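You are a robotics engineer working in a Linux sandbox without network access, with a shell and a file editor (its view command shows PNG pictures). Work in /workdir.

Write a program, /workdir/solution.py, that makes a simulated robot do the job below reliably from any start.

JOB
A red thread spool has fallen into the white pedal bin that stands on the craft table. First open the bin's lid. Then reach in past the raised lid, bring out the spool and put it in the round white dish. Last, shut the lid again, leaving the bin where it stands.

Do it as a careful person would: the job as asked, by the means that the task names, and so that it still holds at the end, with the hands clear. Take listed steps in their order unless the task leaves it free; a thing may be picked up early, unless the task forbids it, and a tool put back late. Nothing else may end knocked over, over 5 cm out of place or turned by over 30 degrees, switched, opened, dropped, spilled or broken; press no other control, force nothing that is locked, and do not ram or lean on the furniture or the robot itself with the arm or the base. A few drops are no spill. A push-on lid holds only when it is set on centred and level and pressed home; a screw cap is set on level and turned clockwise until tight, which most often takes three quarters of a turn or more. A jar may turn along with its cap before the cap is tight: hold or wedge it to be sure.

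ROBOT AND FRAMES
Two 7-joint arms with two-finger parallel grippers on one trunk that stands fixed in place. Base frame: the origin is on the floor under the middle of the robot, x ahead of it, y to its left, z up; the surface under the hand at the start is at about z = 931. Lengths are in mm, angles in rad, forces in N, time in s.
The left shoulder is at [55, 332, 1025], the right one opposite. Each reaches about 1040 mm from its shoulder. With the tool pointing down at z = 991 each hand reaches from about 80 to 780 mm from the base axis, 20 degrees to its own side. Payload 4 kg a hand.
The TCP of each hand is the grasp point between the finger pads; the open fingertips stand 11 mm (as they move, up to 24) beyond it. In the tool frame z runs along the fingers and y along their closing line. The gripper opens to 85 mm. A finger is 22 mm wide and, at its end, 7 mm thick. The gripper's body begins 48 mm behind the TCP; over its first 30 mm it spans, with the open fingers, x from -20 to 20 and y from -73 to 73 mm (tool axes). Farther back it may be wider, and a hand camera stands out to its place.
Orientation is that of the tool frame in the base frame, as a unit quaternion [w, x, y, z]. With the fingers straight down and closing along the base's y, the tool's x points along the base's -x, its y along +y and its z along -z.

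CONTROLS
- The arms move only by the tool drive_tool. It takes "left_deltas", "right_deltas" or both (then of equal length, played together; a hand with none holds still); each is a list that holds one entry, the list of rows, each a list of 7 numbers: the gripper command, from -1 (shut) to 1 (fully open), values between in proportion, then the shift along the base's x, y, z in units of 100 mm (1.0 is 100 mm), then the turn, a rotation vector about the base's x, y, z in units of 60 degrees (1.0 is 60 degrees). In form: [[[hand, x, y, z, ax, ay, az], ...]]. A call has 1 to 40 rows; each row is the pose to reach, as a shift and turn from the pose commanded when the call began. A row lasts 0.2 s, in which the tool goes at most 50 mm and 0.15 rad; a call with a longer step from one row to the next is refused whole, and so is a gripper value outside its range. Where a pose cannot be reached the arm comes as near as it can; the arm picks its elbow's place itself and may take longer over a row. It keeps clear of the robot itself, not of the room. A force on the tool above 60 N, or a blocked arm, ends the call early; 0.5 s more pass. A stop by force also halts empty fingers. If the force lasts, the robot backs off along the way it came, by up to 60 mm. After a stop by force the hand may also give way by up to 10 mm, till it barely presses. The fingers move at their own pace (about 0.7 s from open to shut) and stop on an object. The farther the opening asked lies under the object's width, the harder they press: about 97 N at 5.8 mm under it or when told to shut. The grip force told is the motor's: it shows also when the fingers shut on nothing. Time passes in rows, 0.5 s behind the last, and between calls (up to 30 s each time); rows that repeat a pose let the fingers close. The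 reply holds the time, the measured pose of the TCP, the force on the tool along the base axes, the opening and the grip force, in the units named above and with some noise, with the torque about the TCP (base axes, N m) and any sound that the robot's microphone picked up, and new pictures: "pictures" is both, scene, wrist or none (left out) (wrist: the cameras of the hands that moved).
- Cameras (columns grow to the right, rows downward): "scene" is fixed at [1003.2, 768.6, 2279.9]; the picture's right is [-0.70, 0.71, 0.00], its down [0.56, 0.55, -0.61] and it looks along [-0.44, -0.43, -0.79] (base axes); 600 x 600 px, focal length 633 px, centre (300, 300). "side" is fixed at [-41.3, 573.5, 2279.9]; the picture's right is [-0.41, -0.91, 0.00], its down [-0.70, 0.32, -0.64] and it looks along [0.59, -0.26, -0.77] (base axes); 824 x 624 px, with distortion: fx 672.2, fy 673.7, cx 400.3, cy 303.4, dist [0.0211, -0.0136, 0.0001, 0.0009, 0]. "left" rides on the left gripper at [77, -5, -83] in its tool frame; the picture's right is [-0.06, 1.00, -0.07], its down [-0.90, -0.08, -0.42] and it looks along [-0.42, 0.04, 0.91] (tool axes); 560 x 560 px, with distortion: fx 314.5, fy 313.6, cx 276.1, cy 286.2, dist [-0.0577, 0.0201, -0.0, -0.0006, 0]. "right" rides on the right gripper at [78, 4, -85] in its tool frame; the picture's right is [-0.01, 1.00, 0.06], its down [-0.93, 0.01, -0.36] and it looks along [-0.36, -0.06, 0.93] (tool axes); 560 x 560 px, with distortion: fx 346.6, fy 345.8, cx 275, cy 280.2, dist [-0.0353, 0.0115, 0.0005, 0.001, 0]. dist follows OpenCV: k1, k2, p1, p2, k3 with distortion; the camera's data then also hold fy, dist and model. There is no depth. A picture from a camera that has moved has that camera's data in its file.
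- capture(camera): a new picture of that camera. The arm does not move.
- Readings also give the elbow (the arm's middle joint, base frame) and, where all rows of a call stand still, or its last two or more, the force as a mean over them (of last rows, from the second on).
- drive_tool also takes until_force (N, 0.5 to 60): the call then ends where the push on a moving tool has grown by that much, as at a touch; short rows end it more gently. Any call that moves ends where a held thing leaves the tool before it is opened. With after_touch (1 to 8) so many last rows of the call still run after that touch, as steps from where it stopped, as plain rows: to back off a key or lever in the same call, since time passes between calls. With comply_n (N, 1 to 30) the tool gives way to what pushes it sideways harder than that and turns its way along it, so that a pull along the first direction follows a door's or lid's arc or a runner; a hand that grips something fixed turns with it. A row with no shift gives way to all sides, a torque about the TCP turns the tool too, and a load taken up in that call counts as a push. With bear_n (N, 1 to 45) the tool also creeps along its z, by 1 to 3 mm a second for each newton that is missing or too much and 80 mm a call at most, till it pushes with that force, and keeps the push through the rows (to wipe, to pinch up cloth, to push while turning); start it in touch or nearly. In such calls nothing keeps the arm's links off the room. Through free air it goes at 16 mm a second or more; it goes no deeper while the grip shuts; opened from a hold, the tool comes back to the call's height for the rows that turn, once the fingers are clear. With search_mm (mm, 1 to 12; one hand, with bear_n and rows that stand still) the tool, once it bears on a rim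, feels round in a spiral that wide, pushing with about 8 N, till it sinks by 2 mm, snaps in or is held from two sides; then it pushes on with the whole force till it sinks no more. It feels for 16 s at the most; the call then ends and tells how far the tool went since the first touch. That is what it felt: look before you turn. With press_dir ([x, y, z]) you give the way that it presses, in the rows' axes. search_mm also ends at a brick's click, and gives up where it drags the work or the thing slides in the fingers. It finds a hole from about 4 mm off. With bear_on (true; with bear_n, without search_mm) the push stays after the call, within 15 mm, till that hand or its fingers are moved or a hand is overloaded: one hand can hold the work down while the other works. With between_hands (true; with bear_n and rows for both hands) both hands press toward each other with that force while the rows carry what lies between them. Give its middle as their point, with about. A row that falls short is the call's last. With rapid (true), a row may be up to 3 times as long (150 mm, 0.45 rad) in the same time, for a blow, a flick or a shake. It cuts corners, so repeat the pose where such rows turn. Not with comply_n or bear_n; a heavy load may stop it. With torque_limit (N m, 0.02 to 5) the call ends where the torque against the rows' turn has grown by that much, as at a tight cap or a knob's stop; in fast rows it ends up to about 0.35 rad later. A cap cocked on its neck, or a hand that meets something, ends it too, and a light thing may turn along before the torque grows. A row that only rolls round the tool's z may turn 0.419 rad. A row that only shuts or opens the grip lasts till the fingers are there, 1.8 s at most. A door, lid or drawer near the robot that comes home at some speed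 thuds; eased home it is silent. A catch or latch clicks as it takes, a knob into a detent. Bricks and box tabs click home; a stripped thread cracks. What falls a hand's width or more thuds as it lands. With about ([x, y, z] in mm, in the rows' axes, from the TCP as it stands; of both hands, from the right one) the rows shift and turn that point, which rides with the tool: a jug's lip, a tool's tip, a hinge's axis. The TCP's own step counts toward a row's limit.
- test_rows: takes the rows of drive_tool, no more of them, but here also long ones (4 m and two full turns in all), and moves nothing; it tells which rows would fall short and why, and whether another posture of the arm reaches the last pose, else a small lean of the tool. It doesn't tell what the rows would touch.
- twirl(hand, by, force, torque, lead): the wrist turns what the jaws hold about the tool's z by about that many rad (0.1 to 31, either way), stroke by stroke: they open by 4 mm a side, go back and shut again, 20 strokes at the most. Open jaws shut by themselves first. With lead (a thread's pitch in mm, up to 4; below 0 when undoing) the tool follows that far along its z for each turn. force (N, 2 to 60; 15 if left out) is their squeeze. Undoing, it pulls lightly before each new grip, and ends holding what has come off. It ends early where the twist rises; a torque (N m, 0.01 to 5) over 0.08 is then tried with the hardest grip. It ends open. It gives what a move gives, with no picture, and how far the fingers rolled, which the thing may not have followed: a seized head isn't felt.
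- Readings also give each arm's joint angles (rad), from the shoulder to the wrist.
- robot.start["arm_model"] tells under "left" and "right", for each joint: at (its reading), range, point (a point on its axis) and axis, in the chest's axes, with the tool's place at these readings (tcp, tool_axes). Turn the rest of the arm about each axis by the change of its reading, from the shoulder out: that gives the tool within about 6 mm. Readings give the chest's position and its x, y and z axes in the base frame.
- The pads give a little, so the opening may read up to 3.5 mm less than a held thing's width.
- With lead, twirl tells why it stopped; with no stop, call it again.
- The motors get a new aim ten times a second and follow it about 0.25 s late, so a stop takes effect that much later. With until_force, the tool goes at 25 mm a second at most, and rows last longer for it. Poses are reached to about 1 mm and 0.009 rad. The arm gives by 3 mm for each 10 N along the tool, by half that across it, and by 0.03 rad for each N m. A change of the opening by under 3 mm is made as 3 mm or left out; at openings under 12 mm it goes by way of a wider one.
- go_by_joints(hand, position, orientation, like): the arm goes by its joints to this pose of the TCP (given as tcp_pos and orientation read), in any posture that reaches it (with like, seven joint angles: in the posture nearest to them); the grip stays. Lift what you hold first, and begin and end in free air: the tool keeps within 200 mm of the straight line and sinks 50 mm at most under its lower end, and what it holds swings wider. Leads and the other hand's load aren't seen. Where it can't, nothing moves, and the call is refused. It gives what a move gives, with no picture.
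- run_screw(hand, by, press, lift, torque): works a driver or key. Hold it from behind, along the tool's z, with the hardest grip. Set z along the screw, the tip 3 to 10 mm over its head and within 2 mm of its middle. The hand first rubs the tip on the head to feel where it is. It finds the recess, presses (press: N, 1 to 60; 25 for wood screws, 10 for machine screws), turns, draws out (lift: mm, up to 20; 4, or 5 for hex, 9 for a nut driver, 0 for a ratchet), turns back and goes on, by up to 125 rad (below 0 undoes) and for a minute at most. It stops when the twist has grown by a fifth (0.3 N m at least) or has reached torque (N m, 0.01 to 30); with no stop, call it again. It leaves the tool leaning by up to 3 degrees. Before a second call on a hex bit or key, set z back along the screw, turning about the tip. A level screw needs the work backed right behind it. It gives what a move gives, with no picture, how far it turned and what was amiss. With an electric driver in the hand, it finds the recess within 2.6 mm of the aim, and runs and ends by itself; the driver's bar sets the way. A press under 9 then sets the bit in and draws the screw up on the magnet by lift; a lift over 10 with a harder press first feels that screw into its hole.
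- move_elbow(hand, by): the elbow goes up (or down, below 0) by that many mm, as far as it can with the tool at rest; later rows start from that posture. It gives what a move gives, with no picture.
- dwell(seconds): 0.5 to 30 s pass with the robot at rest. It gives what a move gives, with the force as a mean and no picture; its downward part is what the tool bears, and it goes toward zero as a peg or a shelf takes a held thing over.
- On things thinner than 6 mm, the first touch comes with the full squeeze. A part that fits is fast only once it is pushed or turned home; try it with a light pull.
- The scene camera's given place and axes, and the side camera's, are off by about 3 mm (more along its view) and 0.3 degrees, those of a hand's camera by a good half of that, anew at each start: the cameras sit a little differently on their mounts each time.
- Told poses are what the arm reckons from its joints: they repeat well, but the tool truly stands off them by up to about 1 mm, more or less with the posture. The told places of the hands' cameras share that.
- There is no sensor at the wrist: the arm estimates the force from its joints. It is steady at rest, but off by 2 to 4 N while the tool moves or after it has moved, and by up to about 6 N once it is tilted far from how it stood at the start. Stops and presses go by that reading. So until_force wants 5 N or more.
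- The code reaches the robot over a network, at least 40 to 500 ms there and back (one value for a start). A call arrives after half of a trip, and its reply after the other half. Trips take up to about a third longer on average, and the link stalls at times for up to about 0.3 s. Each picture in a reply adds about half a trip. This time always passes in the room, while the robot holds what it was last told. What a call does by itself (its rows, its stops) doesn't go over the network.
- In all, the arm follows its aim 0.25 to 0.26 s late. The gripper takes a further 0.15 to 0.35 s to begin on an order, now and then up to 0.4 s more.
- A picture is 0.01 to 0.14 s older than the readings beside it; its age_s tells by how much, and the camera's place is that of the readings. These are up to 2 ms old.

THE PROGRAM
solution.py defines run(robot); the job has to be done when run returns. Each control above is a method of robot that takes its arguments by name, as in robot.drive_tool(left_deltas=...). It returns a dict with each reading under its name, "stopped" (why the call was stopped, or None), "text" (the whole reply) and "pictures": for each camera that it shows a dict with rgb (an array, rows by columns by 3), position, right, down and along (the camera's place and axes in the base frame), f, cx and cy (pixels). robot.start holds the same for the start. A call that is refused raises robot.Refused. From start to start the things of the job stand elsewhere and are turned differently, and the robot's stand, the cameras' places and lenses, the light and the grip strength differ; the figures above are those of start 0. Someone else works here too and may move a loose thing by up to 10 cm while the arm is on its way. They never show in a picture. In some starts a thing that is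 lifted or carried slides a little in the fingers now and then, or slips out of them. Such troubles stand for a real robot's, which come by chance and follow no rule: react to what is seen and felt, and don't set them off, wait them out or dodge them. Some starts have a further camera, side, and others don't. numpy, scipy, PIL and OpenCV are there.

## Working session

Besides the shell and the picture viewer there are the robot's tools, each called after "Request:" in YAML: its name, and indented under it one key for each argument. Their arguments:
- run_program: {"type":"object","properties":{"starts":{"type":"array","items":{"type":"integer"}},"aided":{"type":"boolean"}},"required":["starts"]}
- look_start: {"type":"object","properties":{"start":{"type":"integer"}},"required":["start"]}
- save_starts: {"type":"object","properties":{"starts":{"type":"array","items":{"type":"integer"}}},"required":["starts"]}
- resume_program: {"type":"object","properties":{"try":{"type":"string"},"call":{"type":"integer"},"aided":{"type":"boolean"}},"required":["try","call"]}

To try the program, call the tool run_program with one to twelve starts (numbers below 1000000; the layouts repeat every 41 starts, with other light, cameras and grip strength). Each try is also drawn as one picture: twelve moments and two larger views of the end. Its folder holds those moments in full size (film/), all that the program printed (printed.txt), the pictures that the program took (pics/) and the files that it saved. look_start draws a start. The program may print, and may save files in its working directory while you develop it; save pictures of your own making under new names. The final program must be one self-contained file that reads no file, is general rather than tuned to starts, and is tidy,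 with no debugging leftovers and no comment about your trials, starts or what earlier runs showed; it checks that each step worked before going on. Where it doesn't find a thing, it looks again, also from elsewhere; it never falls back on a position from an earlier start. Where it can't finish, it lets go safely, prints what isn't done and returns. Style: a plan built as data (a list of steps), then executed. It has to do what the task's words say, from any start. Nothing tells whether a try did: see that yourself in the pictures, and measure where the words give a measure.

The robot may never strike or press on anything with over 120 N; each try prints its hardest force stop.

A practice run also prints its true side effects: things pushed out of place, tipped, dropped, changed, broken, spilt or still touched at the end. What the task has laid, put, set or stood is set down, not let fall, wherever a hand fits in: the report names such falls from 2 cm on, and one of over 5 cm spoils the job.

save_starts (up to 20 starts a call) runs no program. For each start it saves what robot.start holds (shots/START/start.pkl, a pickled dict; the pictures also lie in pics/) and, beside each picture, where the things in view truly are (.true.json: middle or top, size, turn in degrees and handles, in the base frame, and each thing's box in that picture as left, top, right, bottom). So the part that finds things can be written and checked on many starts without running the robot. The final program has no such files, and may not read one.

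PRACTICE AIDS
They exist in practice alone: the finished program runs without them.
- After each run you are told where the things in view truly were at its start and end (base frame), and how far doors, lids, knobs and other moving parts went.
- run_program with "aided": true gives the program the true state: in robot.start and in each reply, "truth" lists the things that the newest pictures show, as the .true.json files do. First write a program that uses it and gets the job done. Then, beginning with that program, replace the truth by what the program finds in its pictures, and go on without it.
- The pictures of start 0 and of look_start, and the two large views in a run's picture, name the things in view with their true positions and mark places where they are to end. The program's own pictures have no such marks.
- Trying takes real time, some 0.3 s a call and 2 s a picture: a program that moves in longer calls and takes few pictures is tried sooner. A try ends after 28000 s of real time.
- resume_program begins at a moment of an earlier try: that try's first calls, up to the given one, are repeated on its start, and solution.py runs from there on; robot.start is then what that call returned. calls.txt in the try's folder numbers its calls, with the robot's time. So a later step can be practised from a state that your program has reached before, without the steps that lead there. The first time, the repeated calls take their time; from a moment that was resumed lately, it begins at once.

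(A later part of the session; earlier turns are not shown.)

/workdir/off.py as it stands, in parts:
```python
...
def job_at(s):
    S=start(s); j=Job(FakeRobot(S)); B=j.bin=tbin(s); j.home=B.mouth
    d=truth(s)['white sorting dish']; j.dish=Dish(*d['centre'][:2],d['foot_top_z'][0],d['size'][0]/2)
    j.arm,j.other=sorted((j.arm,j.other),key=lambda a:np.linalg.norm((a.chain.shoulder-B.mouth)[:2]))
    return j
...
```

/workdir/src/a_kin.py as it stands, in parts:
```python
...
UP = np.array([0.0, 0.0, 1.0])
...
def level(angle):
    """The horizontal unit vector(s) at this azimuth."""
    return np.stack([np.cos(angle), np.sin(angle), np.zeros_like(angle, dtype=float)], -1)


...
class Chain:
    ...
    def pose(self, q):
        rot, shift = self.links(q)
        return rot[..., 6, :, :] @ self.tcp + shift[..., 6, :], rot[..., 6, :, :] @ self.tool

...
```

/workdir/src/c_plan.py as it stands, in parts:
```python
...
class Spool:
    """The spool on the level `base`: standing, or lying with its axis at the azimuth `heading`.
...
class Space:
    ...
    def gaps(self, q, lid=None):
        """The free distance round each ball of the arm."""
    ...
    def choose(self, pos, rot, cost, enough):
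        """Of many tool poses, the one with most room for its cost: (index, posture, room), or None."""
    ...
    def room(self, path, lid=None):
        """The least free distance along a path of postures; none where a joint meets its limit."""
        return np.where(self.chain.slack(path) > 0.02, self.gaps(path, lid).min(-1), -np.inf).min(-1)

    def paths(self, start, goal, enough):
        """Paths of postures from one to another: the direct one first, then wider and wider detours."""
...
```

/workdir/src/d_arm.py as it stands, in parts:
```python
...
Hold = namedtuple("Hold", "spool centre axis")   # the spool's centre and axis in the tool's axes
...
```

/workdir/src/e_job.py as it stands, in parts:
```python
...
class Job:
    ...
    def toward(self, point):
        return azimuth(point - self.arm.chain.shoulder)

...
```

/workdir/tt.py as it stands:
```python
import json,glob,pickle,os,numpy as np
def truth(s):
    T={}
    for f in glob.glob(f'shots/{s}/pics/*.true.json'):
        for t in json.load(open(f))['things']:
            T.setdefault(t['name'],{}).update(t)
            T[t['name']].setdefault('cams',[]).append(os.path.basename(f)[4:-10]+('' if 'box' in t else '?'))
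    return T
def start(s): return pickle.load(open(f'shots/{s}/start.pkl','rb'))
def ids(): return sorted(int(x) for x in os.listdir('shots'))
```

```bash
cd /workdir && cat exp/common.py exp/spy.py exp/drop2.py exp/drop.py off.py data.py anom.sh; ls runs | tail -30; tail -60 runs/031_start139/log.txt
```

```text
# ---- aided helpers
import pickle, json
class Spy:
    """wraps robot: keeps truth, prints calls"""
    def __init__(s, robot, verbose=True):
        s.r=robot; s.start=robot.start; s.Refused=robot.Refused; s.T={}; s.verbose=verbose; s.note(robot.start); s.n=0; s.log=[]; s.shots=[]; s.tag=''
    def note(s,o):
        t=o.get('truth') or []
        if isinstance(t,dict): t=t.get('things',t)
        for x in t: s.T[x['name']]=x
        return o
    def save(s):
        open('log.txt','w').write('\n'.join(s.log)); pickle.dump(s.shots,open('shots.pkl','wb'))
    def __getattr__(s,name):
        f=getattr(s.r,name)
        def g(**k):
            try: o=s.note(f(**k))
            except s.Refused as e:
                s.log.append(f"{name} REFUSED {str(e)[:80]} {np.round(k.get('like',0),2)}"); raise
            s.n+=1
            h=k.get('hand') or ('left' if 'left_deltas' in k else 'right' if 'right_deltas' in k else None)
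            if name=='capture':
                s.shots.append((s.tag,k['camera'],json.loads(json.dumps(s.T)),{x:o[x] for x in o if x not in('pictures','truth','text')})); s.log.append(f'{s.n} capture {k["camera"]} {s.tag}')
            if h:
                rows=k.get(h+'_deltas'); hd=[l for l in o['text'].split('\n') if 'heard' in l] or ''
                s.log.append(' '.join(map(str,(s.n,name[:5],h[0],len(rows[0]) if rows else '', 't',o['time'],np.round(o[h+'_tcp_pos']),'F',o[h+'_ft_force'],'w',o[h+'_width'],'q',np.round(o[h+'_joint angles'],2),o['stopped'] or '',hd))))
                if s.verbose: print(s.log[-1])
            return o
        return g
def true_bin(T):
    l=T['pedal bin lid']; pv=np.array(l['pivot']); ax=np.array(l['axis']); h=np.array(l['handles'][0]); fa=azimuth(h-pv)
    if 'pedal bin' in T:
        b=T['pedal bin']; return Bin(*b['centre'][:2],b['size'][0]/2,*b['foot_top_z'],azimuth(np.array(b['centre'])-pv) if l['now']>20 else fa)
    R=np.linalg.norm((h-pv)[:2])/2.095; c=pv+R*level(fa)
    return Bin(c[0],c[1],R,T['white sorting dish']['foot_top_z'][0]-1.5,pv[2]-4,fa)
np.set_printoptions(suppress=True,precision=2,linewidth=170)

_run=run
def run(robot):
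    import sys,traceback
    spy=Spy(robot,False)
    type(spy).tag=property(lambda s:'/'.join(f.name for f in traceback.extract_stack() if f.name not in('g','<lambda>','look','overview','run','attempt','<module>','main','_run_module_as_main','_run_code'))[-70:])
    try: _run(spy)
    finally: spy.save()

# practice only: lets the spool fall once over the dish, to exercise the recovery
_run=run; _carry=Job.carry_to
def carry(self,*a):
    out=_carry(self,*a)
    if not hasattr(self,'dropped'):
        self.dropped=True; arm=self.arm; o=arm.opening
        arm.drive(out[0]+70*UP,out[1],10); arm.open_to(o+20); arm.open_to(o); arm.holds()
        self.misses=int(self.first_view.rgb.astype(int).sum())%2
        raise Failed('practice drop, grip %d'%self.misses)
    return out
Job.carry_to=carry
def run(robot):
    import traceback
    spy=Spy(robot,False)
    type(spy).tag=property(lambda s:'/'.join(f.name for f in traceback.extract_stack() if f.name not in('g','<lambda>','look','overview','run','attempt','<module>','main','_run_module_as_main','_run_code'))[-70:])
    try: _run(spy)
    finally: spy.save()

class Dropper:
    """practice only: lets the spool fall once, to exercise the recovery"""
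    def __init__(s,r,when): s.r=r; s.start=r.start; s.Refused=r.Refused; s.left=when; s.g={}
    def __getattr__(s,name):
        f=getattr(s.r,name)
        def g(**k):
            o=f(**k); h=k.get('hand') or ('left' if 'left_deltas' in k else 'right' if 'right_deltas' in k else None)
            if h and name=='drive_tool': s.g[h]=k[h+'_deltas'][0][-1][0]
            if h in s.g and o[h+'_width']>(s.g[h]+1)*42.5+4:
                s.left-=1
                if s.left==-1:
                    s.r.drive_tool(**{h+'_deltas':[[[s.g[h]+0.4,0,0,0,0,0,0]]]})
                    o=dict(s.r.drive_tool(**{h+'_deltas':[[[s.g[h],0,0,0,0,0,0]]]}),stopped='practice drop at %s'%np.round(o[h+'_tcp_pos']))
            return o
        return g
_run=run
WHEN=[2,3,4,4,3,4]
def run(robot):
    import traceback
    spy=Spy(robot,False); del PLAN[5:]
    type(spy).tag=property(lambda s:'/'.join(f.name for f in traceback.extract_stack() if f.name not in('g','<lambda>','look','overview','run','attempt','<module>','main','_run_module_as_main','_run_code'))[-70:])
    try: _run(Dropper(spy,WHEN[int(robot.start['pictures']['scene']['rgb'].sum())%len(WHEN)]))
    finally: spy.save()
import os
os.environ['OMP_NUM_THREADS']=os.environ['OPENBLAS_NUM_THREADS']='1'
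import glob,time,json
for _f in sorted(glob.glob('src/*.py')): exec(compile(open(_f).read(),_f,'exec'))
from tt import truth,start,ids
np.set_printoptions(suppress=True,precision=2,linewidth=170)
def tbin(s):
    T=truth(s); l=T['pedal bin lid']; pv=np.array(l['pivot']); h=np.array(l['handles'][0]); fa=azimuth(h-pv)
    if 'pedal bin' in T:
        b=T['pedal bin']; return Bin(*b['centre'][:2],b['size'][0]/2,*b['foot_top_z'],fa)
    R=np.linalg.norm((h-pv)[:2])/2.095; c=pv+R*level(fa)
    return Bin(c[0],c[1],R,T['white sorting dish']['foot_top_z'][0]-1.5,pv[2]-4,fa)
def chains(S): return {h:Chain(S['arm_model'][h],np.array(S['chest position'])) for h in HANDS}
def load(f):
    d=json.load(open(f+'.json')); d['rgb']=cv2.imread(f+'.png')[:,:,::-1]; return d
class FakeRobot:
    def __init__(s,S): s.start=S
def job_at(s):
    S=start(s); j=Job(FakeRobot(S)); B=j.bin=tbin(s); j.home=B.mouth
    d=truth(s)['white sorting dish']; j.dish=Dish(*d['centre'][:2],d['foot_top_z'][0],d['size'][0]/2)
    j.arm,j.other=sorted((j.arm,j.other),key=lambda a:np.linalg.norm((a.chain.shoulder-B.mouth)[:2]))
    return j
class Kin:
    """kinematic stand-in for the robot"""
    class Refused(Exception): pass
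    def __init__(s,S): s.start=S; s.C=chains(S); s.q={h:np.array(S[h+'_joint angles']) for h in HANDS}; s.w={h:85. for h in HANDS}; s.n=0; s.hold=0
    def reply(s):
        o={'stopped':None}; s.n+=1
        for h in HANDS:
            p,r=s.C[h].pose(s.q[h]); x,y,z,w=Rotation.from_matrix(r).as_quat()
            o.update({h+'_tcp_pos':p,h+'_orientation':[w,x,y,z],h+'_joint angles':s.q[h],h+'_width':s.w[h]+(7 if s.w[h]<26 else 0),h+'_ft_force':[0,0,0]})
        return o
    def go_by_joints(s,hand,like,**k): s.q[hand]=np.array(like); return s.reply()
    def move_elbow(s,hand,by): s.q[hand]=s.C[hand].solve(*s.C[hand].pose(s.q[hand])); return s.reply()
    def drive_tool(s,**k):
        h='left' if 'left_deltas' in k else 'right'; rows=np.array(k[h+'_deltas'][0]); p,r=s.C[h].pose(s.q[h])
        s.q[h]=s.C[h].follow(s.q[h],p+100*rows[:,1:4],Rotation.from_rotvec(rows[:,4:]*np.radians(60)).as_matrix()@r)[-1]; s.w[h]=(rows[-1,0]+1)*42.5
        return s.reply()
from off import *
import pickle,re
def shots(*pats):
    out=[]
    for pat in pats:
      for r in sorted(glob.glob(f'runs/{pat}')):
        if not os.path.exists(r+'/shots.pkl'): continue
        sh=pickle.load(open(r+'/shots.pkl','rb')); fs=[f[:-4] for f in sorted(glob.glob(r+'/pics/*.png')) if '/000_' not in f]
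        s=int(r.split('start')[1])
        S=start(0); cur={h+k:S[h+k] for h in HANDS for k in ('_width','_joint angles')}; rds=[]
        for l in open(r+'/log.txt'):
            g=re.match(r'\d+ \S+ ([lr]) .* w (\S+) q \[(.*?)\]',l)
            if g: h='left' if g[1]=='l' else 'right'; cur[h+'_width']=float(g[2]); cur[h+'_joint angles']=[float(x) for x in g[3].split()]
            if re.match(r'\d+ capture',l): rds.append(dict(cur))
        for (tag,cam,T,_),f,rd in zip(sh,fs,rds): out.append(dict(run=r[5:],s=s,tag=tag,cam=cam,T=T,rd=rd,file=f))
    return out
def view(sh): return View(load(sh['file']))
def sbin(sh):
    """true bin at a shot, and lid angle"""
    B=tbin(sh['s']%41); l=sh['T']['pedal bin lid']
    f=np.cross(unit(l['axis']),UP); f=f*np.sign(f@level(B.facing))
    p0=np.array(truth(sh['s']%41)['pedal bin lid']['pivot'])
    if np.linalg.norm(p0-l['pivot'])>1.5:
        c=np.array(l['pivot'])+B.radius*f; B=Bin(c[0],c[1],B.radius,B.foot,B.top,azimuth(f))
    return B,np.radians(l['now'])
def tile(ims,n,out='/tmp/m.png'):
    ims=[np.clip(i,0,255).astype(np.uint8) for i in ims]
    while len(ims)%n: ims.append(ims[0]*0)
    cv2.imwrite(out,np.vstack([np.hstack(ims[i:i+n]) for i in range(0,len(ims),n)])[:,:,::-1])
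def crop(v,centre,half,size,pts=(),label='',gain=1):
    k=size/(2*half); M=np.array([[k,0,size/2-k*centre[0]],[0,k,size/2-k*centre[1]]])
    im=np.clip(cv2.warpAffine(v.rgb*gain,M,(size,size),flags=cv2.INTER_CUBIC),0,255).astype(np.uint8)
    for P,col in zip(pts,[(0,255,0),(255,0,255),(0,255,255),(255,255,0),(255,0,0),(0,0,255)]*4):
        for u in np.reshape(P,(-1,2)):
            if np.all(np.abs(u)<5000): cv2.circle(im,tuple(int(x) for x in np.round((M@[*u,1])*8)),8,col,-1,cv2.LINE_AA,3)
    cv2.putText(im,label,(3,14),0,0.45,(255,255,0),1); return im
#!/bin/bash
for d in runs/$1_start*; do grep -E "heard|stopped|REFUSED" $d/log.txt | grep -v "drive . 15 .*as much as was asked[^[]*$" | sed -E 's/ q \[[^]]*\]//; s/; the commanded pose is now the measured one//' | cut -c1-190 | sed "s|^|${d##*start} |"; done
028_start55
029_start56
029_start57
029_start58
029_start60
029_start61
029_start62
029_start64
029_start65
029_start66
029_start68
029_start69
029_start70
030_start100
030_start84
030_start85
030_start87
030_start89
030_start91
030_start93
030_start94
030_start98
030_start99
031_start125
031_start126
031_start129
031_start131
031_start133
031_start139
031_start151
12 go_by l  t 44.1 [ 679.  340. 1139.] F [-1.8, 0.6, -1.0] w 85.1 q [ 0.02  0.2  -0.    1.68  0.2   0.41 -0.21]  
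13 capture left find_dish/look_at
14 drive l 1 t 46.9 [ 678.  340. 1139.] F [-1.9, 0.6, -1.0] w 45.2 q [ 0.02  0.2  -0.    1.68  0.21  0.41 -0.21]  
15 go_by l  t 51.1 [ 442.  390. 1292.] F [-0.8, 0.3, -0.5] w 45.2 q [-0.43 -0.29  0.24  1.74 -0.79  1.18  0.18]  
16 go_by l  t 53.7 [ 313.  445. 1319.] F [-1.8, -0.5, -1.3] w 45.2 q [-1.07 -0.41  0.41  1.98 -1.13  1.61  0.39]  
17 go_by l  t 55.8 [ 249.  510. 1326.] F [-2.6, 0.5, -1.3] w 45.2 q [-1.48 -0.34  0.54  2.21 -1.33  1.81  0.38]  
18 capture scene open_lid/swing_lid/measure_bin
19 capture right open_lid/swing_lid/measure_bin
20 capture left open_lid/swing_lid/measure_bin
21 drive l 7 t 60.6 [ 300.  514. 1328.] F [-2.6, 0.1, -1.1] w 45.2 q [-1.44 -0.37  0.35  2.24 -1.44  1.62  0.35]  
22 drive l 22 t 65.8 [ 328.  596. 1523.] F [-1.8, -0.7, -1.3] w 45.2 q [-1.34 -0.11  0.33  1.46 -1.59  1.66 -0.9 ]  
23 drive l 22 t 71.1 [ 401.  779. 1604.] F [-2.7, -0.8, 0.2] w 45.2 q [-1.28  0.22  0.27  0.83 -1.5   1.26 -2.06]  
24 drive l 5 t 72.9 [ 410.  804. 1604.] F [-2.5, -1.7, -0.5] w 45.2 q [-1.27  0.3   0.31  0.64 -1.42  1.27 -2.27]  
25 drive l 7 t 75.1 [ 364.  787. 1606.] F [-0.4, 0.8, -1.0] w 45.2 q [-1.36  0.24  0.31  0.74 -1.48  1.35 -2.22]  
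26 capture scene open_lid/swing_lid/measure_bin
27 capture right open_lid/swing_lid/measure_bin
28 capture left open_lid/swing_lid/measure_bin
29 drive l 1 t 78.7 [ 364.  788. 1605.] F [0.1, 1.3, -1.9] w 48.5 q [-1.36  0.24  0.31  0.73 -1.48  1.36 -2.23]  
30 go_by l  t 81.1 [ 383.  738. 1606.] F [-1.8, 1.4, -0.7] w 48.5 q [-1.3   0.18  0.3   0.72 -1.39  1.4  -2.03]  
31 go_by l  t 88.0 [ 368.  643. 1403.] F [-1.3, -0.1, -1.7] w 48.5 q [-0.75  0.01  0.05  0.87  0.    1.59  0.  ]  
32 drive l 21 t 98.6 [ 381.  659. 1165.] F [0.0, 0.4, -0.9] w 48.5 q [-0.79  0.3   0.02  1.13 -0.01  1.64  0.01]  
33 capture left fetch_spool/fetch_from_bin/look_inside
34 drive l 1 t 100.6 [ 381.  659. 1166.] F [-0.1, 0.4, -1.0] w 48.5 q [-0.79  0.3   0.02  1.13 -0.01  1.64  0.01]  
35 drive l 10 t 106.3 [ 380.  659. 1049.] F [0.0, -0.3, -0.2] w 48.5 q [-0.79  0.4   0.03  1.34 -0.01  1.46  0.02]  
36 capture left fetch_spool/fetch_from_bin/grasp
37 drive l 2 t 107.9 [ 380.  659. 1040.] F [0.0, 0.5, 1.1] w 48.5 q [-0.78  0.41  0.03  1.36 -0.01  1.43  0.02]  
38 drive l 9 t 110.5 [ 380.  659. 1005.] F [0.4, -0.1, -0.3] w 48.5 q [-0.78  0.43  0.03  1.44 -0.02  1.33  0.02]  
39 drive l 1 t 112.1 [ 380.  659. 1006.] F [0.4, 0.0, 0.2] w 27.2 q [-0.78  0.43  0.03  1.44 -0.02  1.33  0.02]  
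40 drive l 8 t 114.5 [ 380.  659. 1049.] F [0.1, 1.7, 0.4] w 27.2 q [-0.78  0.4   0.04  1.34 -0.02  1.46  0.02]  
41 drive l 10 t 121.3 [ 379.  658. 1163.] F [0.1, 0.5, -0.2] w 26.8 q [-0.77  0.29  0.05  1.14 -0.02  1.63  0.02]  
42 drive l 21 t 132.0 [ 386.  665. 1403.] F [-0.2, 2.1, -2.8] w 26.8 q [-0.75  0.04  0.07  0.87 -0.02  1.52  0.01]  
43 go_by l  t 134.7 [ 555.  634. 1371.] F [-1.2, 1.2, -0.7] w 26.8 q [-0.53  0.3   0.05  0.66 -0.03  1.48  0.01]  
44 go_by l  t 138.1 [ 815.  361. 1058.] F [-0.5, 1.7, -1.3] w 26.8 q [-0.05  0.97 -0.02  0.32  0.02  1.5  -0.  ]  
45 drive l 1 t 139.4 [ 823.  361. 1060.] F [-0.6, 0.8, -0.5] w 26.8 q [-0.04  1.06 -0.01  0.13  0.02  1.61 -0.  ]  
46 drive l 1 t 140.8 [ 823.  361. 1060.] F [-0.6, 0.6, -0.1] w 37.2 q [-0.04  1.06 -0.01  0.13  0.02  1.61 -0.  ]  
47 drive l 1 t 142.2 [ 823.  361. 1060.] F [-0.6, 0.6, 0.0] w 17.3 q [-0.04  1.06 -0.01  0.13  0.02  1.61 -0.  ]  
48 capture scene measure_bin
49 capture right measure_bin
50 capture left measure_bin
51 go_by l  t 147.2 [ 658.  355. 1294.] F [-1.3, 0.9, 0.3] w 17.3 q [-0.01  0.32 -0.    0.86  0.07  1.36 -0.04]  
52 capture left fetch_spool/fetch_from_table/search/look_at
53 go_by l  t 151.8 [ 684.  336. 1098.] F [-1.7, 2.2, -1.1] w 17.3 q [ 0.17  0.28  0.02  1.72  0.82  0.46 -1.02]  
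54 capture left fetch_spool/fetch_from_table/pick_up/look_at
55 drive l 1 t 154.1 [ 684.  337. 1098.] F [-1.9, 2.2, -1.0] w 47.1 q [ 0.17  0.28  0.02  1.72  0.82  0.46 -1.02]  
56 go_by l  t 158.4 [ 785.  367. 1072.] F [-0.9, 0.8, -1.4] w 47.1 q [-0.04  0.9  -0.04  0.42  0.08  1.52 -0.15]  
57 drive l 10 t 162.3 [ 834.  369. 1014.] F [-0.6, 0.8, 0.1] w 47.1 q [-0.04  1.16  0.02  0.04  0.02  1.63 -0.14]  
58 capture left fetch_spool/fetch_from_table/pick_up/grasp
59 drive l 2 t 164.2 [ 836.  368. 1005.] F [0.0, 0.2, -1.0] w 47.1 q [-0.03  1.17  0.02  0.04  0.02  1.61 -0.14]  
60 drive l 9 t 166.9 [837. 368. 971.] F [-0.8, 0.7, 1.1] w 47.1 q [-0.03  1.08  0.02  0.36  0.03  1.39 -0.14]  
61 drive l 1 t 168.7 [837. 368. 971.] F [-0.8, 0.3, 0.9] w 27.2 q [-0.03  1.08  0.02  0.36  0.03  1.39 -0.15]  
62 drive l 8 t 171.7 [ 835.  369. 1014.] F [-0.9, 1.5, -1.5] w 27.2 q [-0.03  1.16  0.09  0.02 -0.04  1.63 -0.14]  
63 capture scene measure_bin
64 capture right measure_bin
65 capture left measure_bin
66 capture scene measure_bin
67 capture right measure_bin
68 capture left measure_bin
69 capture scene measure_bin
70 capture right measure_bin
71 capture left measure_bin
```

```bash
cd /workdir && cat > /tmp/d139.py <<'E'
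import sys; sys.path.insert(0,'/workdir')
from off import *
j=job_at(139%41)
print(j.arm.name,j.bin.params,j.dish.rim)
j.lid=1.64
a=j.arm; a.q=np.array([-0.03,1.16,0.09,0.02,-0.04,1.63,-0.14]); a.pos,a.rot=a.chain.pose(a.q); a.aim=a.pos,a.rot; a.width=27.2
sp=Spool(837,368,945,14,0,True,1); a.held=Hold(sp,np.array([20,0,12.]),np.array([1,0,0.]))
space=j.space()
pos,rot=a.aim
above = pos * [1, 1, 0] + (j.bin.foot + 135) * UP - np.outer(range(0, 81, 10), level(j.toward(pos)))
found=space.choose(above, rot, np.arange(len(above)), 0.0); print(found)
goal=found[1]
print(space.gaps(a.q).min(),space.gaps(goal).min(), a.chain.limits)
for p in space.paths(a.q,goal,45.): print(space.room(p), space.gaps(p).min(-1)[:8])
E
python3 /tmp/d139.py; for s in 125 133; do tail -32 runs/031_start$s/log.txt | cut -c1-150; echo; cat runs/031_start$s/printed.txt; done
```

```text
left [ 380.    657.    133.5   938.   1312.     -1.98] [832.   361.   973.65]
(np.int64(4), array([-0.03,  0.92,  0.  ,  0.38,  0.05,  1.51, -0.15]), np.float64(33.67298563880027))
-20.181633097014217 33.67298563880027 [[-3.05  3.05]
 [-2.2   2.2 ]
 [-3.05  3.05]
 [ 0.03  2.53]
 [-3.05  3.05]
 [-2.04  2.04]
 [-3.05  3.05]]
-inf [-20.18  -4.61  10.12  23.93  29.16  33.17  37.18  39.19]
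-inf [-20.18 -13.78  -7.39  -1.01   5.35  11.7   18.04  24.36]
-inf [-20.18  -4.62  10.13  23.96  29.3   33.41  37.53  39.42]
-inf [-20.18 -15.82 -11.47  -7.14  -2.82   1.48   5.76  10.02]
-inf [-20.18  -4.39  10.55  24.55  29.39  33.41  37.44  39.09]
-inf [-20.18  -7.02   6.06  19.06  31.96  44.77  54.33  53.5 ]
-inf [-20.18  -4.29  10.73  24.78  29.48  33.53  37.58  39.06]
-inf [-20.18 -13.66  -7.14  -0.65   5.83  12.29  18.73  25.15]
-inf [-20.18  -4.31  10.7   24.77  29.54  33.56  37.59  39.22]
-inf [-20.18   7.92  36.4   55.06  53.56  52.29  51.28  50.54]
47 capture scene measure_bin
48 capture right measure_bin
49 capture left measure_bin
50 go_by l  t 128.7 [ 676.  234. 1236.] F [-2.2, -2.5, 3.0] w 14.4 q [ 0.11  0.44 -0.02  0.81 -0.06  1.4   0.03]  
51 capture left fetch_spool/fetch_from_table/search/look_at
52 go_by l  t 132.8 [ 734.  202. 1074.] F [-1.6, -2.7, 2.7] w 14.4 q [ 0.36  0.53  0.    1.29  0.55  0.82 -0.92]  
53 go_by l  t 134.3 [ 731.  170. 1037.] F [-1.8, -3.0, 1.4] w 14.4 q [ 0.43  0.55  0.02  1.42  0.7   0.66 -1.15]  
54 capture left fetch_spool/fetch_from_table/pick_up/look_at
55 go_by l  t 137.6 [ 685.  202. 1075.] F [-0.3, -2.5, 1.0] w 14.4 q [ 0.27  0.34  0.    1.62  0.33  0.46 -0.52]  
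56 capture left fetch_spool/fetch_from_table/check_dish/look_at
57 drive l 1 t 143.3 [ 685.  202. 1074.] F [-0.2, -2.6, 0.9] w 60.5 q [ 0.27  0.34  0.    1.62  0.33  0.46 -0.52]  
58 go_by l  t 145.1 [ 736.  296. 1273.] F [0.1, -4.8, 1.8] w 60.5 q [ 0.08  0.26 -0.04  1.25  0.22  0.67 -0.24]  
59 go_by l  t 147.7 [ 599.  534. 1524.] F [0.5, -2.1, 2.4] w 60.5 q [-0.31  0.16  0.06  0.66  0.    1.19  0.19]  
60 go_by l  t 148.7 [ 586.  559. 1513.] F [0.3, -4.4, 1.4] w 60.5 q [-0.35  0.16  0.08  0.66 -0.    1.23  0.22]  
61 capture scene shut_lid/swing_lid/measure_bin
62 capture right shut_lid/swing_lid/measure_bin
63 capture left shut_lid/swing_lid/measure_bin
64 drive l 7 t 152.7 [ 626.  578. 1490.] F [0.4, -3.6, 2.6] w 60.5 q [-0.35  0.24  0.08  0.65 -0.    1.16  0.22]  
65 drive l 21 t 157.7 [ 587.  387. 1434.] F [0.3, -0.8, 3.5] w 60.5 q [ 0.02 -0.1  -0.23  1.49  1.07  0.82 -0.17]  
66 drive l 20 t 162.5 [ 564.  288. 1268.] F [0.1, -2.4, 4.0] w 60.8 q [ 0.18  0.14 -0.58  2.    1.75  1.35 -0.6 ]  
67 drive l 19 t 166.9 [ 564.  285. 1241.] F [1.1, -1.0, 5.1] w 60.5 q [ 0.22  0.23 -0.57  2.09  1.85  1.48 -0.68]  
68 drive l 7 t 169.0 [ 521.  260. 1239.] F [2.1, -1.5, 2.1] w 60.5 q [ 0.33  0.21 -0.62  2.13  1.74  1.6  -0.69]  
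69 capture scene shut_lid/swing_lid/measure_bin
70 capture right shut_lid/swing_lid/measure_bin
71 capture left shut_lid/swing_lid/measure_bin
72 go_by l  t 172.3 [ 453.  361. 1233.] F [0.2, -2.2, 3.3] w 60.5 q [ 0.28  0.1  -0.58  2.13  1.47  1.68 -0.49]  
73 go_by l  t 177.2 [ 188.  423. 1066.] F [-3.0, 0.0, -0.6] w 60.5 q [-0.76 -0.13 -0.23  1.96  0.06  1.61  0.88]  
74 go_by l  t 181.5 [ 332.  453. 1276.] F [-0.3, -2.6, 3.5] w 60.5 q [-1.48 -0.37  0.05  1.95 -1.08  1.66  2.07]  
75 capture left withdraw/look_at
76 capture scene withdraw/measure_bin
77 capture right withdraw/measure_bin
78 capture left withdraw/measure_bin

put the spool in the dish: practice drop, grip 0
The spool fell into the dish and could not be taken up to be set down.
The job is done.
49 capture scene measure_bin
50 capture right measure_bin
51 capture left measure_bin
52 go_by l  t 123.6 [ 733.  153. 1229.] F [2.3, 2.7, 2.5] w 17.2 q [ 0.23  0.52 -0.03  0.77 -0.    1.21  0.01]  
53 capture left fetch_spool/fetch_from_table/search/look_at
54 go_by l  t 127.4 [ 787.  132. 1102.] F [2.1, 1.8, 1.2] w 17.2 q [ 0.44  0.64  0.02  1.06  0.56  0.84 -0.82]  
55 go_by l  t 129.5 [ 789.   92. 1035.] F [2.6, 3.8, 3.0] w 17.2 q [ 0.53  0.71  0.03  1.22  0.9   0.67 -1.3 ]  
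56 capture left fetch_spool/fetch_from_table/pick_up/look_at
57 go_by l  t 131.0 [ 749.   83. 1074.] F [4.4, 3.2, 2.0] w 17.2 q [ 0.57  0.6   0.02  1.31  0.9   0.7  -1.3 ]  
58 capture left fetch_spool/fetch_from_table/check_dish/look_at
59 drive l 1 t 136.2 [ 749.   83. 1074.] F [4.5, 2.8, 2.0] w 48.4 q [ 0.57  0.6   0.02  1.31  0.9   0.7  -1.3 ]  
60 go_by l  t 139.2 [ 765.  238. 1282.] F [3.4, 1.4, 1.0] w 48.4 q [ 0.39  0.41  0.2   0.98  0.33  0.9  -0.59]  
61 go_by l  t 142.8 [ 624.  405. 1541.] F [4.6, 0.9, 2.1] w 48.4 q [-0.07  0.18  0.37  0.6  -0.47  1.27  0.4 ]  
62 go_by l  t 144.0 [ 611.  450. 1517.] F [2.9, 3.0, 3.1] w 48.4 q [-0.16  0.18  0.39  0.6  -0.49  1.34  0.51]  
63 capture scene shut_lid/swing_lid/measure_bin
64 capture right shut_lid/swing_lid/measure_bin
65 capture left shut_lid/swing_lid/measure_bin
66 drive l 7 t 147.4 [ 655.  451. 1495.] F [4.3, 4.6, 3.7] w 48.4 q [-0.09  0.25  0.47  0.61 -0.53  1.27  0.53]  
67 drive l 21 t 152.2 [ 572.  279. 1429.] F [3.4, 2.9, 2.2] w 48.4 q [ 0.41 -0.12 -0.06  1.42  0.9   0.9   0.06]  
68 drive l 20 t 156.8 [ 531.  193. 1262.] F [3.5, 2.9, 1.0] w 48.4 q [ 0.61  0.17 -0.39  1.96  1.66  1.47 -0.58]  
69 drive l 19 t 161.1 [ 530.  191. 1233.] F [4.5, 1.5, 3.6] w 48.4 q [ 0.64  0.26 -0.38  2.06  1.74  1.57 -0.69]  
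70 drive l 7 t 163.1 [ 485.  169. 1232.] F [5.0, 3.1, 2.4] w 48.4 q [ 0.75  0.26 -0.44  2.07  1.65  1.69 -0.7 ]  
71 capture scene shut_lid/swing_lid/measure_bin
72 capture right shut_lid/swing_lid/measure_bin
73 capture left shut_lid/swing_lid/measure_bin
74 go_by l  t 165.8 [ 439.  289. 1229.] F [4.3, 0.7, 1.3] w 48.4 q [ 0.68  0.17 -0.38  2.07  1.39  1.79 -0.52]  
75 go_by l  t 170.8 [ 204.  370. 1054.] F [0.4, -1.1, -0.6] w 48.4 q [-0.39 -0.08 -0.11  1.98 -0.    1.61  0.89]  
76 go_by l  t 175.3 [ 361.  391. 1277.] F [2.6, 2.5, 0.6] w 48.4 q [-1.45 -0.35 -0.02  2.06 -1.22  1.74  2.22]  
77 capture left withdraw/look_at
78 capture scene withdraw/measure_bin
79 capture right withdraw/measure_bin
80 capture left withdraw/measure_bin

put the spool in the dish: practice drop, grip 1
The spool fell into the dish and could not be taken up to be set down.
The job is done.
```

```bash
cd /workdir && cat src/c_see.py && cat src/b_cam.py && cat ed.py
```

```text
# ---------------------------------------------------------------- finding things

WORKPLACE = (550, 1050)   # how far things are looked for along x and y, from the middle of the arms' reach


def find_mount(view, pos, rot, opening):
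    """How far a hand camera is from its told place, in its own axes, by where it shows the fingers; or None."""
    y, z = 0.49 * opening + 0.4, fingertip(opening)
    corners = np.array([(9.5, y + 7, z), (9.5, y, z), (-9.5, y, z), (-9.5, y, z - 32)])
    edges = [pos + (np.linspace(a, b, 10)[2:-2] * [1, side, 1])[::side] @ rot.T
             for side in (-1, 1) for a, b in zip(corners, corners[1:])]

    def outline(mount, eye):
        return [(edge - mount @ view.axes, True) for edge in edges]

    mount = fit([view], outline, np.zeros(3), [10, 10, 10], (14, 7, 3, 2))
    clear = np.nan_to_num(view.trace(outline(mount, view.eye), 2)[2]).reshape(len(edges), -1)
    return mount if clear.mean(1).min() > 0.3 else None


def bin_outline(params, eye):
    return Bin(*params[:6]).outline(eye, params[6])


def varied(params, index, values):
    """Copies of the parameters with those at `index` set to each of the values."""
    copies = np.tile(params, (len(values), 1))
    copies[:, index] = values
    return copies


def guess_bin(view, middle):
    """The shut bin as one picture shows it, at the distance where it has a bin's usual size; and its support."""
    guesses = []
    for centre, radius in view.circles(middle, WORKPLACE, 3.5, np.geomspace(80, 190, 36), 5):
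        x, y, z = view.eye + (centre - view.eye) * 125 / radius
        params = np.array([x, y, 125, z - 350, z - 9, azimuth(-centre), 0])
        params = best_of([view], bin_outline, varied(params, 3, z - np.arange(280, 420, 8)), 8)
        guesses.append(fit([view], bin_outline, params, [15, 15, 0, 25, 25, 0, 0], (10, 5, 2)))
    best = best_of([view], bin_outline, guesses, 3)
    return Bin(*best[:6]), support([view], bin_outline, best, 3)


def survey_bin(views, guess):
    """The shut bin's size and place, from a guess that fits the first of the views; and its support."""
    origin = np.array([*views[0].eye[:2], 0, *views[0].eye[[2, 2]]])
    params = np.append(guess.params, 0)
    sizes = origin + np.outer(np.arange(95, 160, 0.7) / guess.radius, params[:5] - origin)
    params = best_of(views[1:], bin_outline, varied(params, slice(5), sizes), 8)
    params = fit(views, bin_outline, params, [10, 10, 4, 0, 10, 0, 0], (10, 4))
    params = best_of(views, bin_outline, varied(params, 3, params[4] - params[2] * np.arange(2.1, 3.4, 0.04)), 5)
    params = best_of(views, bin_outline, varied(params, 5, np.radians(range(-180, 180, 3))), 5)
    params = fit(views, bin_outline, params, [10, 10, 4, 10, 10, 0.1, 0])
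    return Bin(*params[:6]), support(views, bin_outline, params, 5)


def shows_dark_mouth(view, bin_):
    around, out = grid(np.radians(range(0, 360, 30)), (0.2, 0.45, 0.7))
    mouth = bin_.mouth + bin_.radius * out[:, None] * level(around)
    around, down = grid(azimuth(view.eye - bin_.mouth) + np.linspace(-0.8, 0.8, 7), np.linspace(0.1, 0.7, 5))
    side = bin_.axis_at(bin_.top - down * bin_.height) + 0.97 * bin_.radius * level(around)
    mouth, side = (view.colours(part).mean(-1)[view.shows(part)] for part in (mouth, side))
    return min(len(mouth), len(side)) > 5 and np.median(mouth) < 0.4 * np.median(side)


def find_offset(view, bin_):
    """How far a fixed camera is from its told place, by where it shows the shut bin."""
    return fit([view], lambda offset, eye: [(line - offset, dark) for line, dark in bin_.outline(eye, 0)],
               np.zeros(3), [25, 25, 25])


def seek_bin(views, params, lids, shift):
    """The parameters of the bin, up to `shift` mm from these and with its lid at about one of `lids`."""
    for extent, step in ((shift, 16), (8, 8)):
        offsets = np.column_stack(grid(*[np.arange(-extent, extent + 1, step)] * 2))
        params = best_of(views, bin_outline, varied(params, slice(2), params[:2] + offsets), 7)
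        params = best_of(views, bin_outline, varied(params, 6, lids), 6)
        params = best_of(views, bin_outline, varied(params, 5, params[5] + np.radians(range(-15, 16, 3))), 6)
    return fit(views, bin_outline, params, [10, 10, 0, 0, 0, 0.1, 0.05])


def track_bin(views, known, lid, gaping):
    """The bin and its lid's angle, about as they are known unless the pictures clearly differ; or None."""
    lids = np.radians(range(20 if gaping else 0, 97, 2))
    expected = np.append(known.params, max(lid, lids[0]))
    best = fit(views, bin_outline, expected, [0, 0, 0, 0, 0, 0, 0.03], (5, 3))
    for shift, enough in ((0, 0.58), (112, 0.35)):
        other = seek_bin(views, expected, lids, shift)
        if support(views, bin_outline, other, 3) > support(views, bin_outline, best, 3) + 0.03:
            best = other
        if support(views, bin_outline, best, 5) > enough:
            return Bin(*best[:6]), np.clip(best[6], 0, LID_OPEN)
    return None


def floor_outline(params, eye):
    bin_ = Bin(*params)
    return [(bin_.axis_at(bin_.floor + 4) + 0.911 * bin_.radius * level(np.radians(range(360, 0, -6))), True)]


def track_floor(view, known):
    """The bin as a picture of its floor places it, or None."""
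    radii = known.radius * np.linspace(0.86, 0.96, 8)
    (centre, _), = view.circles(known.axis_at(known.floor), [1.6 * known.radius] * 2, 1.5, radii, 1)
    params = fit([view], floor_outline, np.r_[centre[:2], known.params[2:]], [10, 10, 0, 10, 0, 0], (10, 5, 3))
    return Bin(*params) if support([view], floor_outline, params, 3) > 0.12 else None


def spool_outline(params, eye):
    return Spool(*params).outline(eye)


def redness(rgb):
    return (rgb[..., 0] - rgb[..., 1]) / (rgb[..., 0] + rgb[..., 1] + 6)


def red_spots(view, middle, extent, least=0.15):
    """Small spots at the height of `middle`, within `extent` of it, that are redder than their surroundings; the reddest first."""
    places = patch(middle, extent, 2.0)
    red = redness(cv2.GaussianBlur(view.colours(places), (0, 0), 2.0))
    score, spots = (red - ndimage.grey_opening(red, 25)) * view.frames(places) * (red > 0.25), []
    while score.max() > least and len(spots) < 12:
        spots.append(places[np.unravel_index(score.argmax(), score.shape)])
        score[np.linalg.norm(places - spots[-1], axis=-1) < 40] = 0
    return spots


def new_red_spots(view, before, middle):
    old = red_spots(before, middle, WORKPLACE, 0.1)
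    return [spot for spot in red_spots(view, middle, WORKPLACE) if all(np.linalg.norm(spot - o) > 40 for o in old)]


def spool_merit(view, spool, reach):
    """How well a picture bears out this spool, by its edges and by its red thread between pale flanges."""
    thread, flanges = (redness(view.colours(part).mean(0)) for part in spool.surfaces(view.eye))
    return support([view], spool_outline, spool.params, reach) + 1.5 * (thread - flanges)


def spool_at(view, spot, base, radius):
    """The standing or lying spool that best explains a red spot."""
    poses = [(0, False)] + [(heading, True) for heading in np.radians(range(0, 180, 15))]
    guesses = [Spool(x, y, base, radius, *pose) for pose in poses for x, y in zip(*grid(*spot[:2, None] + np.arange(-8, 9, 4)))]
    return max(guesses, key=lambda spool: spool_merit(view, spool, 4))


def likeliest_spool(view, guesses, least):
    """The best of the spools near these guesses, if it has that much merit."""
    spools = [Spool(*fit([view], spool_outline, guess.params, [5, 5, 0, 1, 0.2 * guess.lying, 0, 0], (8, 4, 2)))
              for guess in guesses]
    best = max(spools, key=lambda spool: spool_merit(view, spool, 2), default=None)
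    return best if best and spool_merit(view, best, 2) > least else None


def find_spool_in_bin(view, bin_):
    extent, usual = [bin_.bore] * 2, 0.11 * bin_.radius
    tops = view.circles(bin_.axis_at(bin_.floor + 3 * usual), extent, 0.7, usual * np.linspace(0.8, 1.2, 10), 2)
    spots = red_spots(view, bin_.axis_at(bin_.floor + usual), extent)[:1]
    return likeliest_spool(view, [Spool(*centre[:2], bin_.floor, radius) for centre, radius in tops]
                           + [spool_at(view, spot, bin_.floor, usual) for spot in spots], 0.75)


def find_spool_near(view, middle, radius):
    """The spool of this radius on the level that lies by as much below `middle`."""
    spots = red_spots(view, middle, (130, 130))[:2]
    return likeliest_spool(view, [spool_at(view, spot, middle[2] - radius, radius) for spot in spots], 0.9)


def dish_outline(params, eye):
    return Dish(*params).outline(eye)


def track_dish(view, guess):
    """The dish close to this guess, round and of one pale hue; or None."""
    params = fit([view], dish_outline, np.append(guess.foot, guess.radius), [6, 6, 0, 3], (12, 6, 3))
    dish = Dish(*params)
    around, out = grid(np.radians(range(0, 360, 10)), (0.4, 0.65, 0.9))
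    places = dish.rim + dish.radius * out[:, None] * level(around)
    colours = view.colours(places)[view.shows(places)] + 5
    if len(colours) < 5 or support([view], dish_outline, params, 4) < 0.7:
        return None
    hues = colours / colours.sum(-1, keepdims=True)
    hue = np.median(hues, 0)
    return dish if np.ptp(hue) < 0.25 and np.percentile(np.abs(hues - hue).sum(-1), 70) < 0.06 else None


def find_dish(view, middle, extent):
    """The dish that stands on the level of `middle`, within `extent` of it; or None."""
    rims = view.circles(middle + 34 * UP, extent, 2.0, np.arange(42, 73, 2.0), 4)
    return next(filter(None, (track_dish(view, Dish(*centre - 34 * UP, radius)) for centre, radius in rims)), None)


def shows_spool_in(view, dish):
    places = patch(dish.floor + 16 * UP, [dish.radius] * 2, 2.0)
    red = redness(view.colours(places))[np.linalg.norm((places - dish.floor)[..., :2], axis=-1) < 0.75 * dish.radius]
    return np.mean(red > np.median(red) + 0.2) > 0.02


# ---------------------------------------------------------------- seeing

class View:
    """One picture with its camera's geometry, and the balls of the arms that may hide things in it."""

    def __init__(self, picture, arms=(np.zeros((0, 3)), np.zeros(0))):
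        self.arms = arms
        self.rgb = np.asarray(picture["rgb"], np.float32)
        self.eye = np.array(picture["position"], float)
        self.axes = np.array([picture["right"], picture["down"], picture["along"]], float)
        self.focal = np.array([picture["f"], picture.get("fy", picture["f"])], float)
        self.centre = np.array([picture["cx"], picture["cy"]], float)
        self.dist = np.array(picture.get("dist", np.zeros(5)), float)

    def project(self, points):
        """Pixels (column, row) of base-frame points; far outside for points that are not ahead."""
        p = (points - self.eye) @ self.axes.T
        depth = np.maximum(p[..., 2], 1e-3)
        x, y = p[..., 0] / depth, p[..., 1] / depth
        r2 = np.minimum(x * x + y * y, 4.0)
        k1, k2, p1, p2, k3 = self.dist
        gain = 1 + r2 * (k1 + r2 * (k2 + r2 * k3))
        uv = np.stack([x * gain + 2 * p1 * x * y + p2 * (r2 + 2 * x * x),
                       y * gain + p1 * (r2 + 2 * y * y) + 2 * p2 * x * y], -1)
        return np.where((r2 < 4.0)[..., None], uv * self.focal + self.centre, -1e4)

    def rays(self, pixels):
        matrix = np.array([[self.focal[0], 0, self.centre[0]], [0, self.focal[1], self.centre[1]], [0, 0, 1]])
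        pixels = np.asarray(pixels, float)
        xy = cv2.undistortPoints(pixels.reshape(-1, 1, 2), matrix, self.dist).reshape(pixels.shape)
        return unit(xy @ self.axes[:2] + self.axes[2])

    def on_level(self, pixels, z):
        """Where the pixels' rays meet the horizontal plane at height z."""
        rays = self.rays(pixels)
        return self.eye + rays * ((z - self.eye[2]) / rays[..., 2])[..., None]

    def frames(self, points):
        pixels = self.project(points)
        return np.all((pixels > 3) & (pixels < np.array(self.rgb.shape[1::-1]) - 4), -1)

    def shows(self, points):
        centres, radii = self.arms[0] - self.eye, self.arms[1] + 6
        sight = points - self.eye
        ahead = unit(sight) @ centres.T
        hidden = ((ahead > radii) & (ahead < np.linalg.norm(sight, axis=-1, keepdims=True))
                  & (np.sum(centres ** 2, -1) - ahead ** 2 < radii ** 2))
        return self.frames(points) & ~hidden.any(-1)

    def colours(self, points):
        return sample(self.rgb, self.project(points))

    @cached_property
    def slopes(self):
        return slopes(self.rgb, 1.0)

    def trace(self, outline, reach):
        """Look for the edges of an outline, a list of (line of points, whether it is dark on its left).

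        Gives for each point the nearest clear edge within `reach` pixels, the direction across the
        line, and how clear the edge is, from 0 to 1; NaN where the picture does not show the point.
        """
        points = np.concatenate([line for line, _ in outline])
        dark = np.concatenate([np.full((len(line), 1), shade) for line, shade in outline])
        pixels = self.project(points)
        along = unit(self.project(points + 0.01 * np.concatenate([np.gradient(line, axis=0) for line, _ in outline]))
                     - pixels + 1e-9)
        across = along[:, ::-1] * [-1, 1]
        offsets = np.linspace(-reach - 1, reach + 1, 25)
        probes = pixels[:, None] + offsets[:, None] * across[:, None]
        slope = np.stack([sample(s, probes) for s in self.slopes], -1)
        rise, ripple = apply(slope, across[:, None]), np.linalg.norm(apply(slope, along[:, None]), axis=-1)
        edge = np.where(dark, rise.mean(-1) * 3 ** 0.5, np.linalg.norm(rise, axis=-1))
        peak = (edge >= ndimage.maximum_filter1d(edge, 3)) & (np.abs(offsets) <= reach)
        clear = peak * np.tanh(np.maximum(edge - 1.5 * ripple - 0.006, 0) / np.where(dark, 0.16, 0.04))
        clear *= 1 - 0.5 * (offsets / reach) ** 2
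        return probes[np.arange(len(points)), clear.argmax(1)], across, np.where(self.shows(points), clear.max(1), np.nan)

    def circles(self, middle, extent, step, radii, count):
        """The likeliest level circles at the height of `middle` and within `extent` of it: (centre, radius)."""
        places = patch(middle, extent, step)
        gx, gy = slopes(self.colours(places), 1.3)
        edges = np.sum((gx + 1j * gy) ** 2, -1)
        edges /= np.abs(edges) + 0.03 ** 2
        scores = []
        for radius in radii / step:
            span = np.arange(-int(radius) - 4, int(radius) + 5)
            spot = span + 1j * span[:, None]
            ring = np.exp(-(np.abs(spot) - radius) ** 2 / 2)
            ring = ring / ring.sum() * np.exp(2j * np.angle(spot))
            scores.append(cv2.filter2D(edges.real, -1, ring.real) + cv2.filter2D(edges.imag, -1, ring.imag))
        score, size, found = np.max(scores, 0), radii[np.argmax(scores, 0)], []
        for _ in range(count):
            best = np.unravel_index(score.argmax(), score.shape)
            found.append((places[best], size[best]))
            score[np.linalg.norm(places - places[best], axis=-1) < 0.3 * size[best]] = -1
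        return found


def patch(middle, extent, step):
    """A level grid of places."""
    xs, ys = (np.arange(-e, e, step) for e in extent)
    return middle + np.stack(np.broadcast_arrays(xs, ys[:, None], 0.0), -1)


def sample(image, pixels):
    flat = np.asarray(pixels, np.float32).reshape(-1, pixels.shape[-2], 2)
    values = cv2.remap(image, flat, None, cv2.INTER_LINEAR, borderMode=cv2.BORDER_REPLICATE)
    return values.reshape(pixels.shape[:-1] + image.shape[2:])


def slopes(rgb, blur):
    """How fast each colour changes along the rows and down the columns, as a share of the brightness."""
    smooth = cv2.GaussianBlur(rgb, (0, 0), blur)
    light = cv2.GaussianBlur(rgb.mean(-1), (0, 0), 4 * blur)[..., None] + 12
    return [cv2.Sobel(smooth, -1, *order, scale=1 / 8) / light for order in ((1, 0), (0, 1))]


def support(views, outline, params, reach):
    """How much of the outline, a function of the parameters and the eye, shows as edges: from 0 to 1."""
    clear = np.concatenate([view.trace(outline(params, view.eye), reach)[2] for view in views])
    return np.nansum(clear) / max(np.isfinite(clear).sum(), 0.3 * len(clear))


def best_of(views, outline, candidates, reach):
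    return max(candidates, key=lambda params: support(views, outline, params, reach))


def fit(views, outline, params, spread, reaches=(7, 4, 2)):
    """Adjust the parameters, each by about its `spread`, till the outline lies on the edges in all views.

    Each camera may be a little off its told place.
    """
    free = np.flatnonzero(spread)
    moves = np.diag(np.asarray(spread, float))[free]
    middle = outline(params, views[0].eye)[0][0].mean(0)
    doubts = np.array([[0.5 + 0.004 * np.linalg.norm(view.eye - middle)] for view in views])

    def outlines(x):
        shifts = doubts * x[len(free):].reshape(-1, 3)
        return [[(line + shift, dark) for line, dark in outline(params + x[:len(free)] @ moves, view.eye)]
                for view, shift in zip(views, shifts)]

    def misses(x):
        return np.concatenate([np.sum((view.project(np.concatenate([line for line, _ in lines])) - edge) * across, -1)
                               for view, lines, (edge, across, _) in zip(views, outlines(x), traces)])

    x = np.zeros(len(free) + 3 * len(views))
    for reach in np.repeat(reaches, 2):
        traces = [view.trace(lines, reach) for view, lines in zip(views, outlines(x))]
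        clear = np.nan_to_num(np.concatenate([trace[2] for trace in traces]))
        miss, step = misses(x), np.zeros(len(x))
        effect = np.column_stack([(misses(x + 1e-4 * e) - miss) / 1e-4 for e in np.eye(len(x))])
        for scale in (1.0, 0.6, 0.4, 0.3):
            weighted = effect.T * clear / (1 + ((miss + effect @ step) / (scale * reach)) ** 2) ** 2
            step = -np.linalg.solve(weighted @ effect + 2 * np.eye(len(x)), weighted @ miss + 2 * x)
        x += step
    return params + x[:len(free)] @ moves
def sub(f,a,b):
    s=open(f).read(); assert s.count(a)==1,(f,a,s.count(a)); open(f,'w').write(s.replace(a,b))
def between(f,a,b,new):
    s=open(f).read(); i=s.index(a); j=s.index(b,i) if b else len(s); open(f,'w').write(s[:i]+new+s[j:])
K,C,P,S,A,J,R=('src/%s.py'%n for n in 'a_kin b_cam c_plan c_see d_arm e_job f_run'.split())
```

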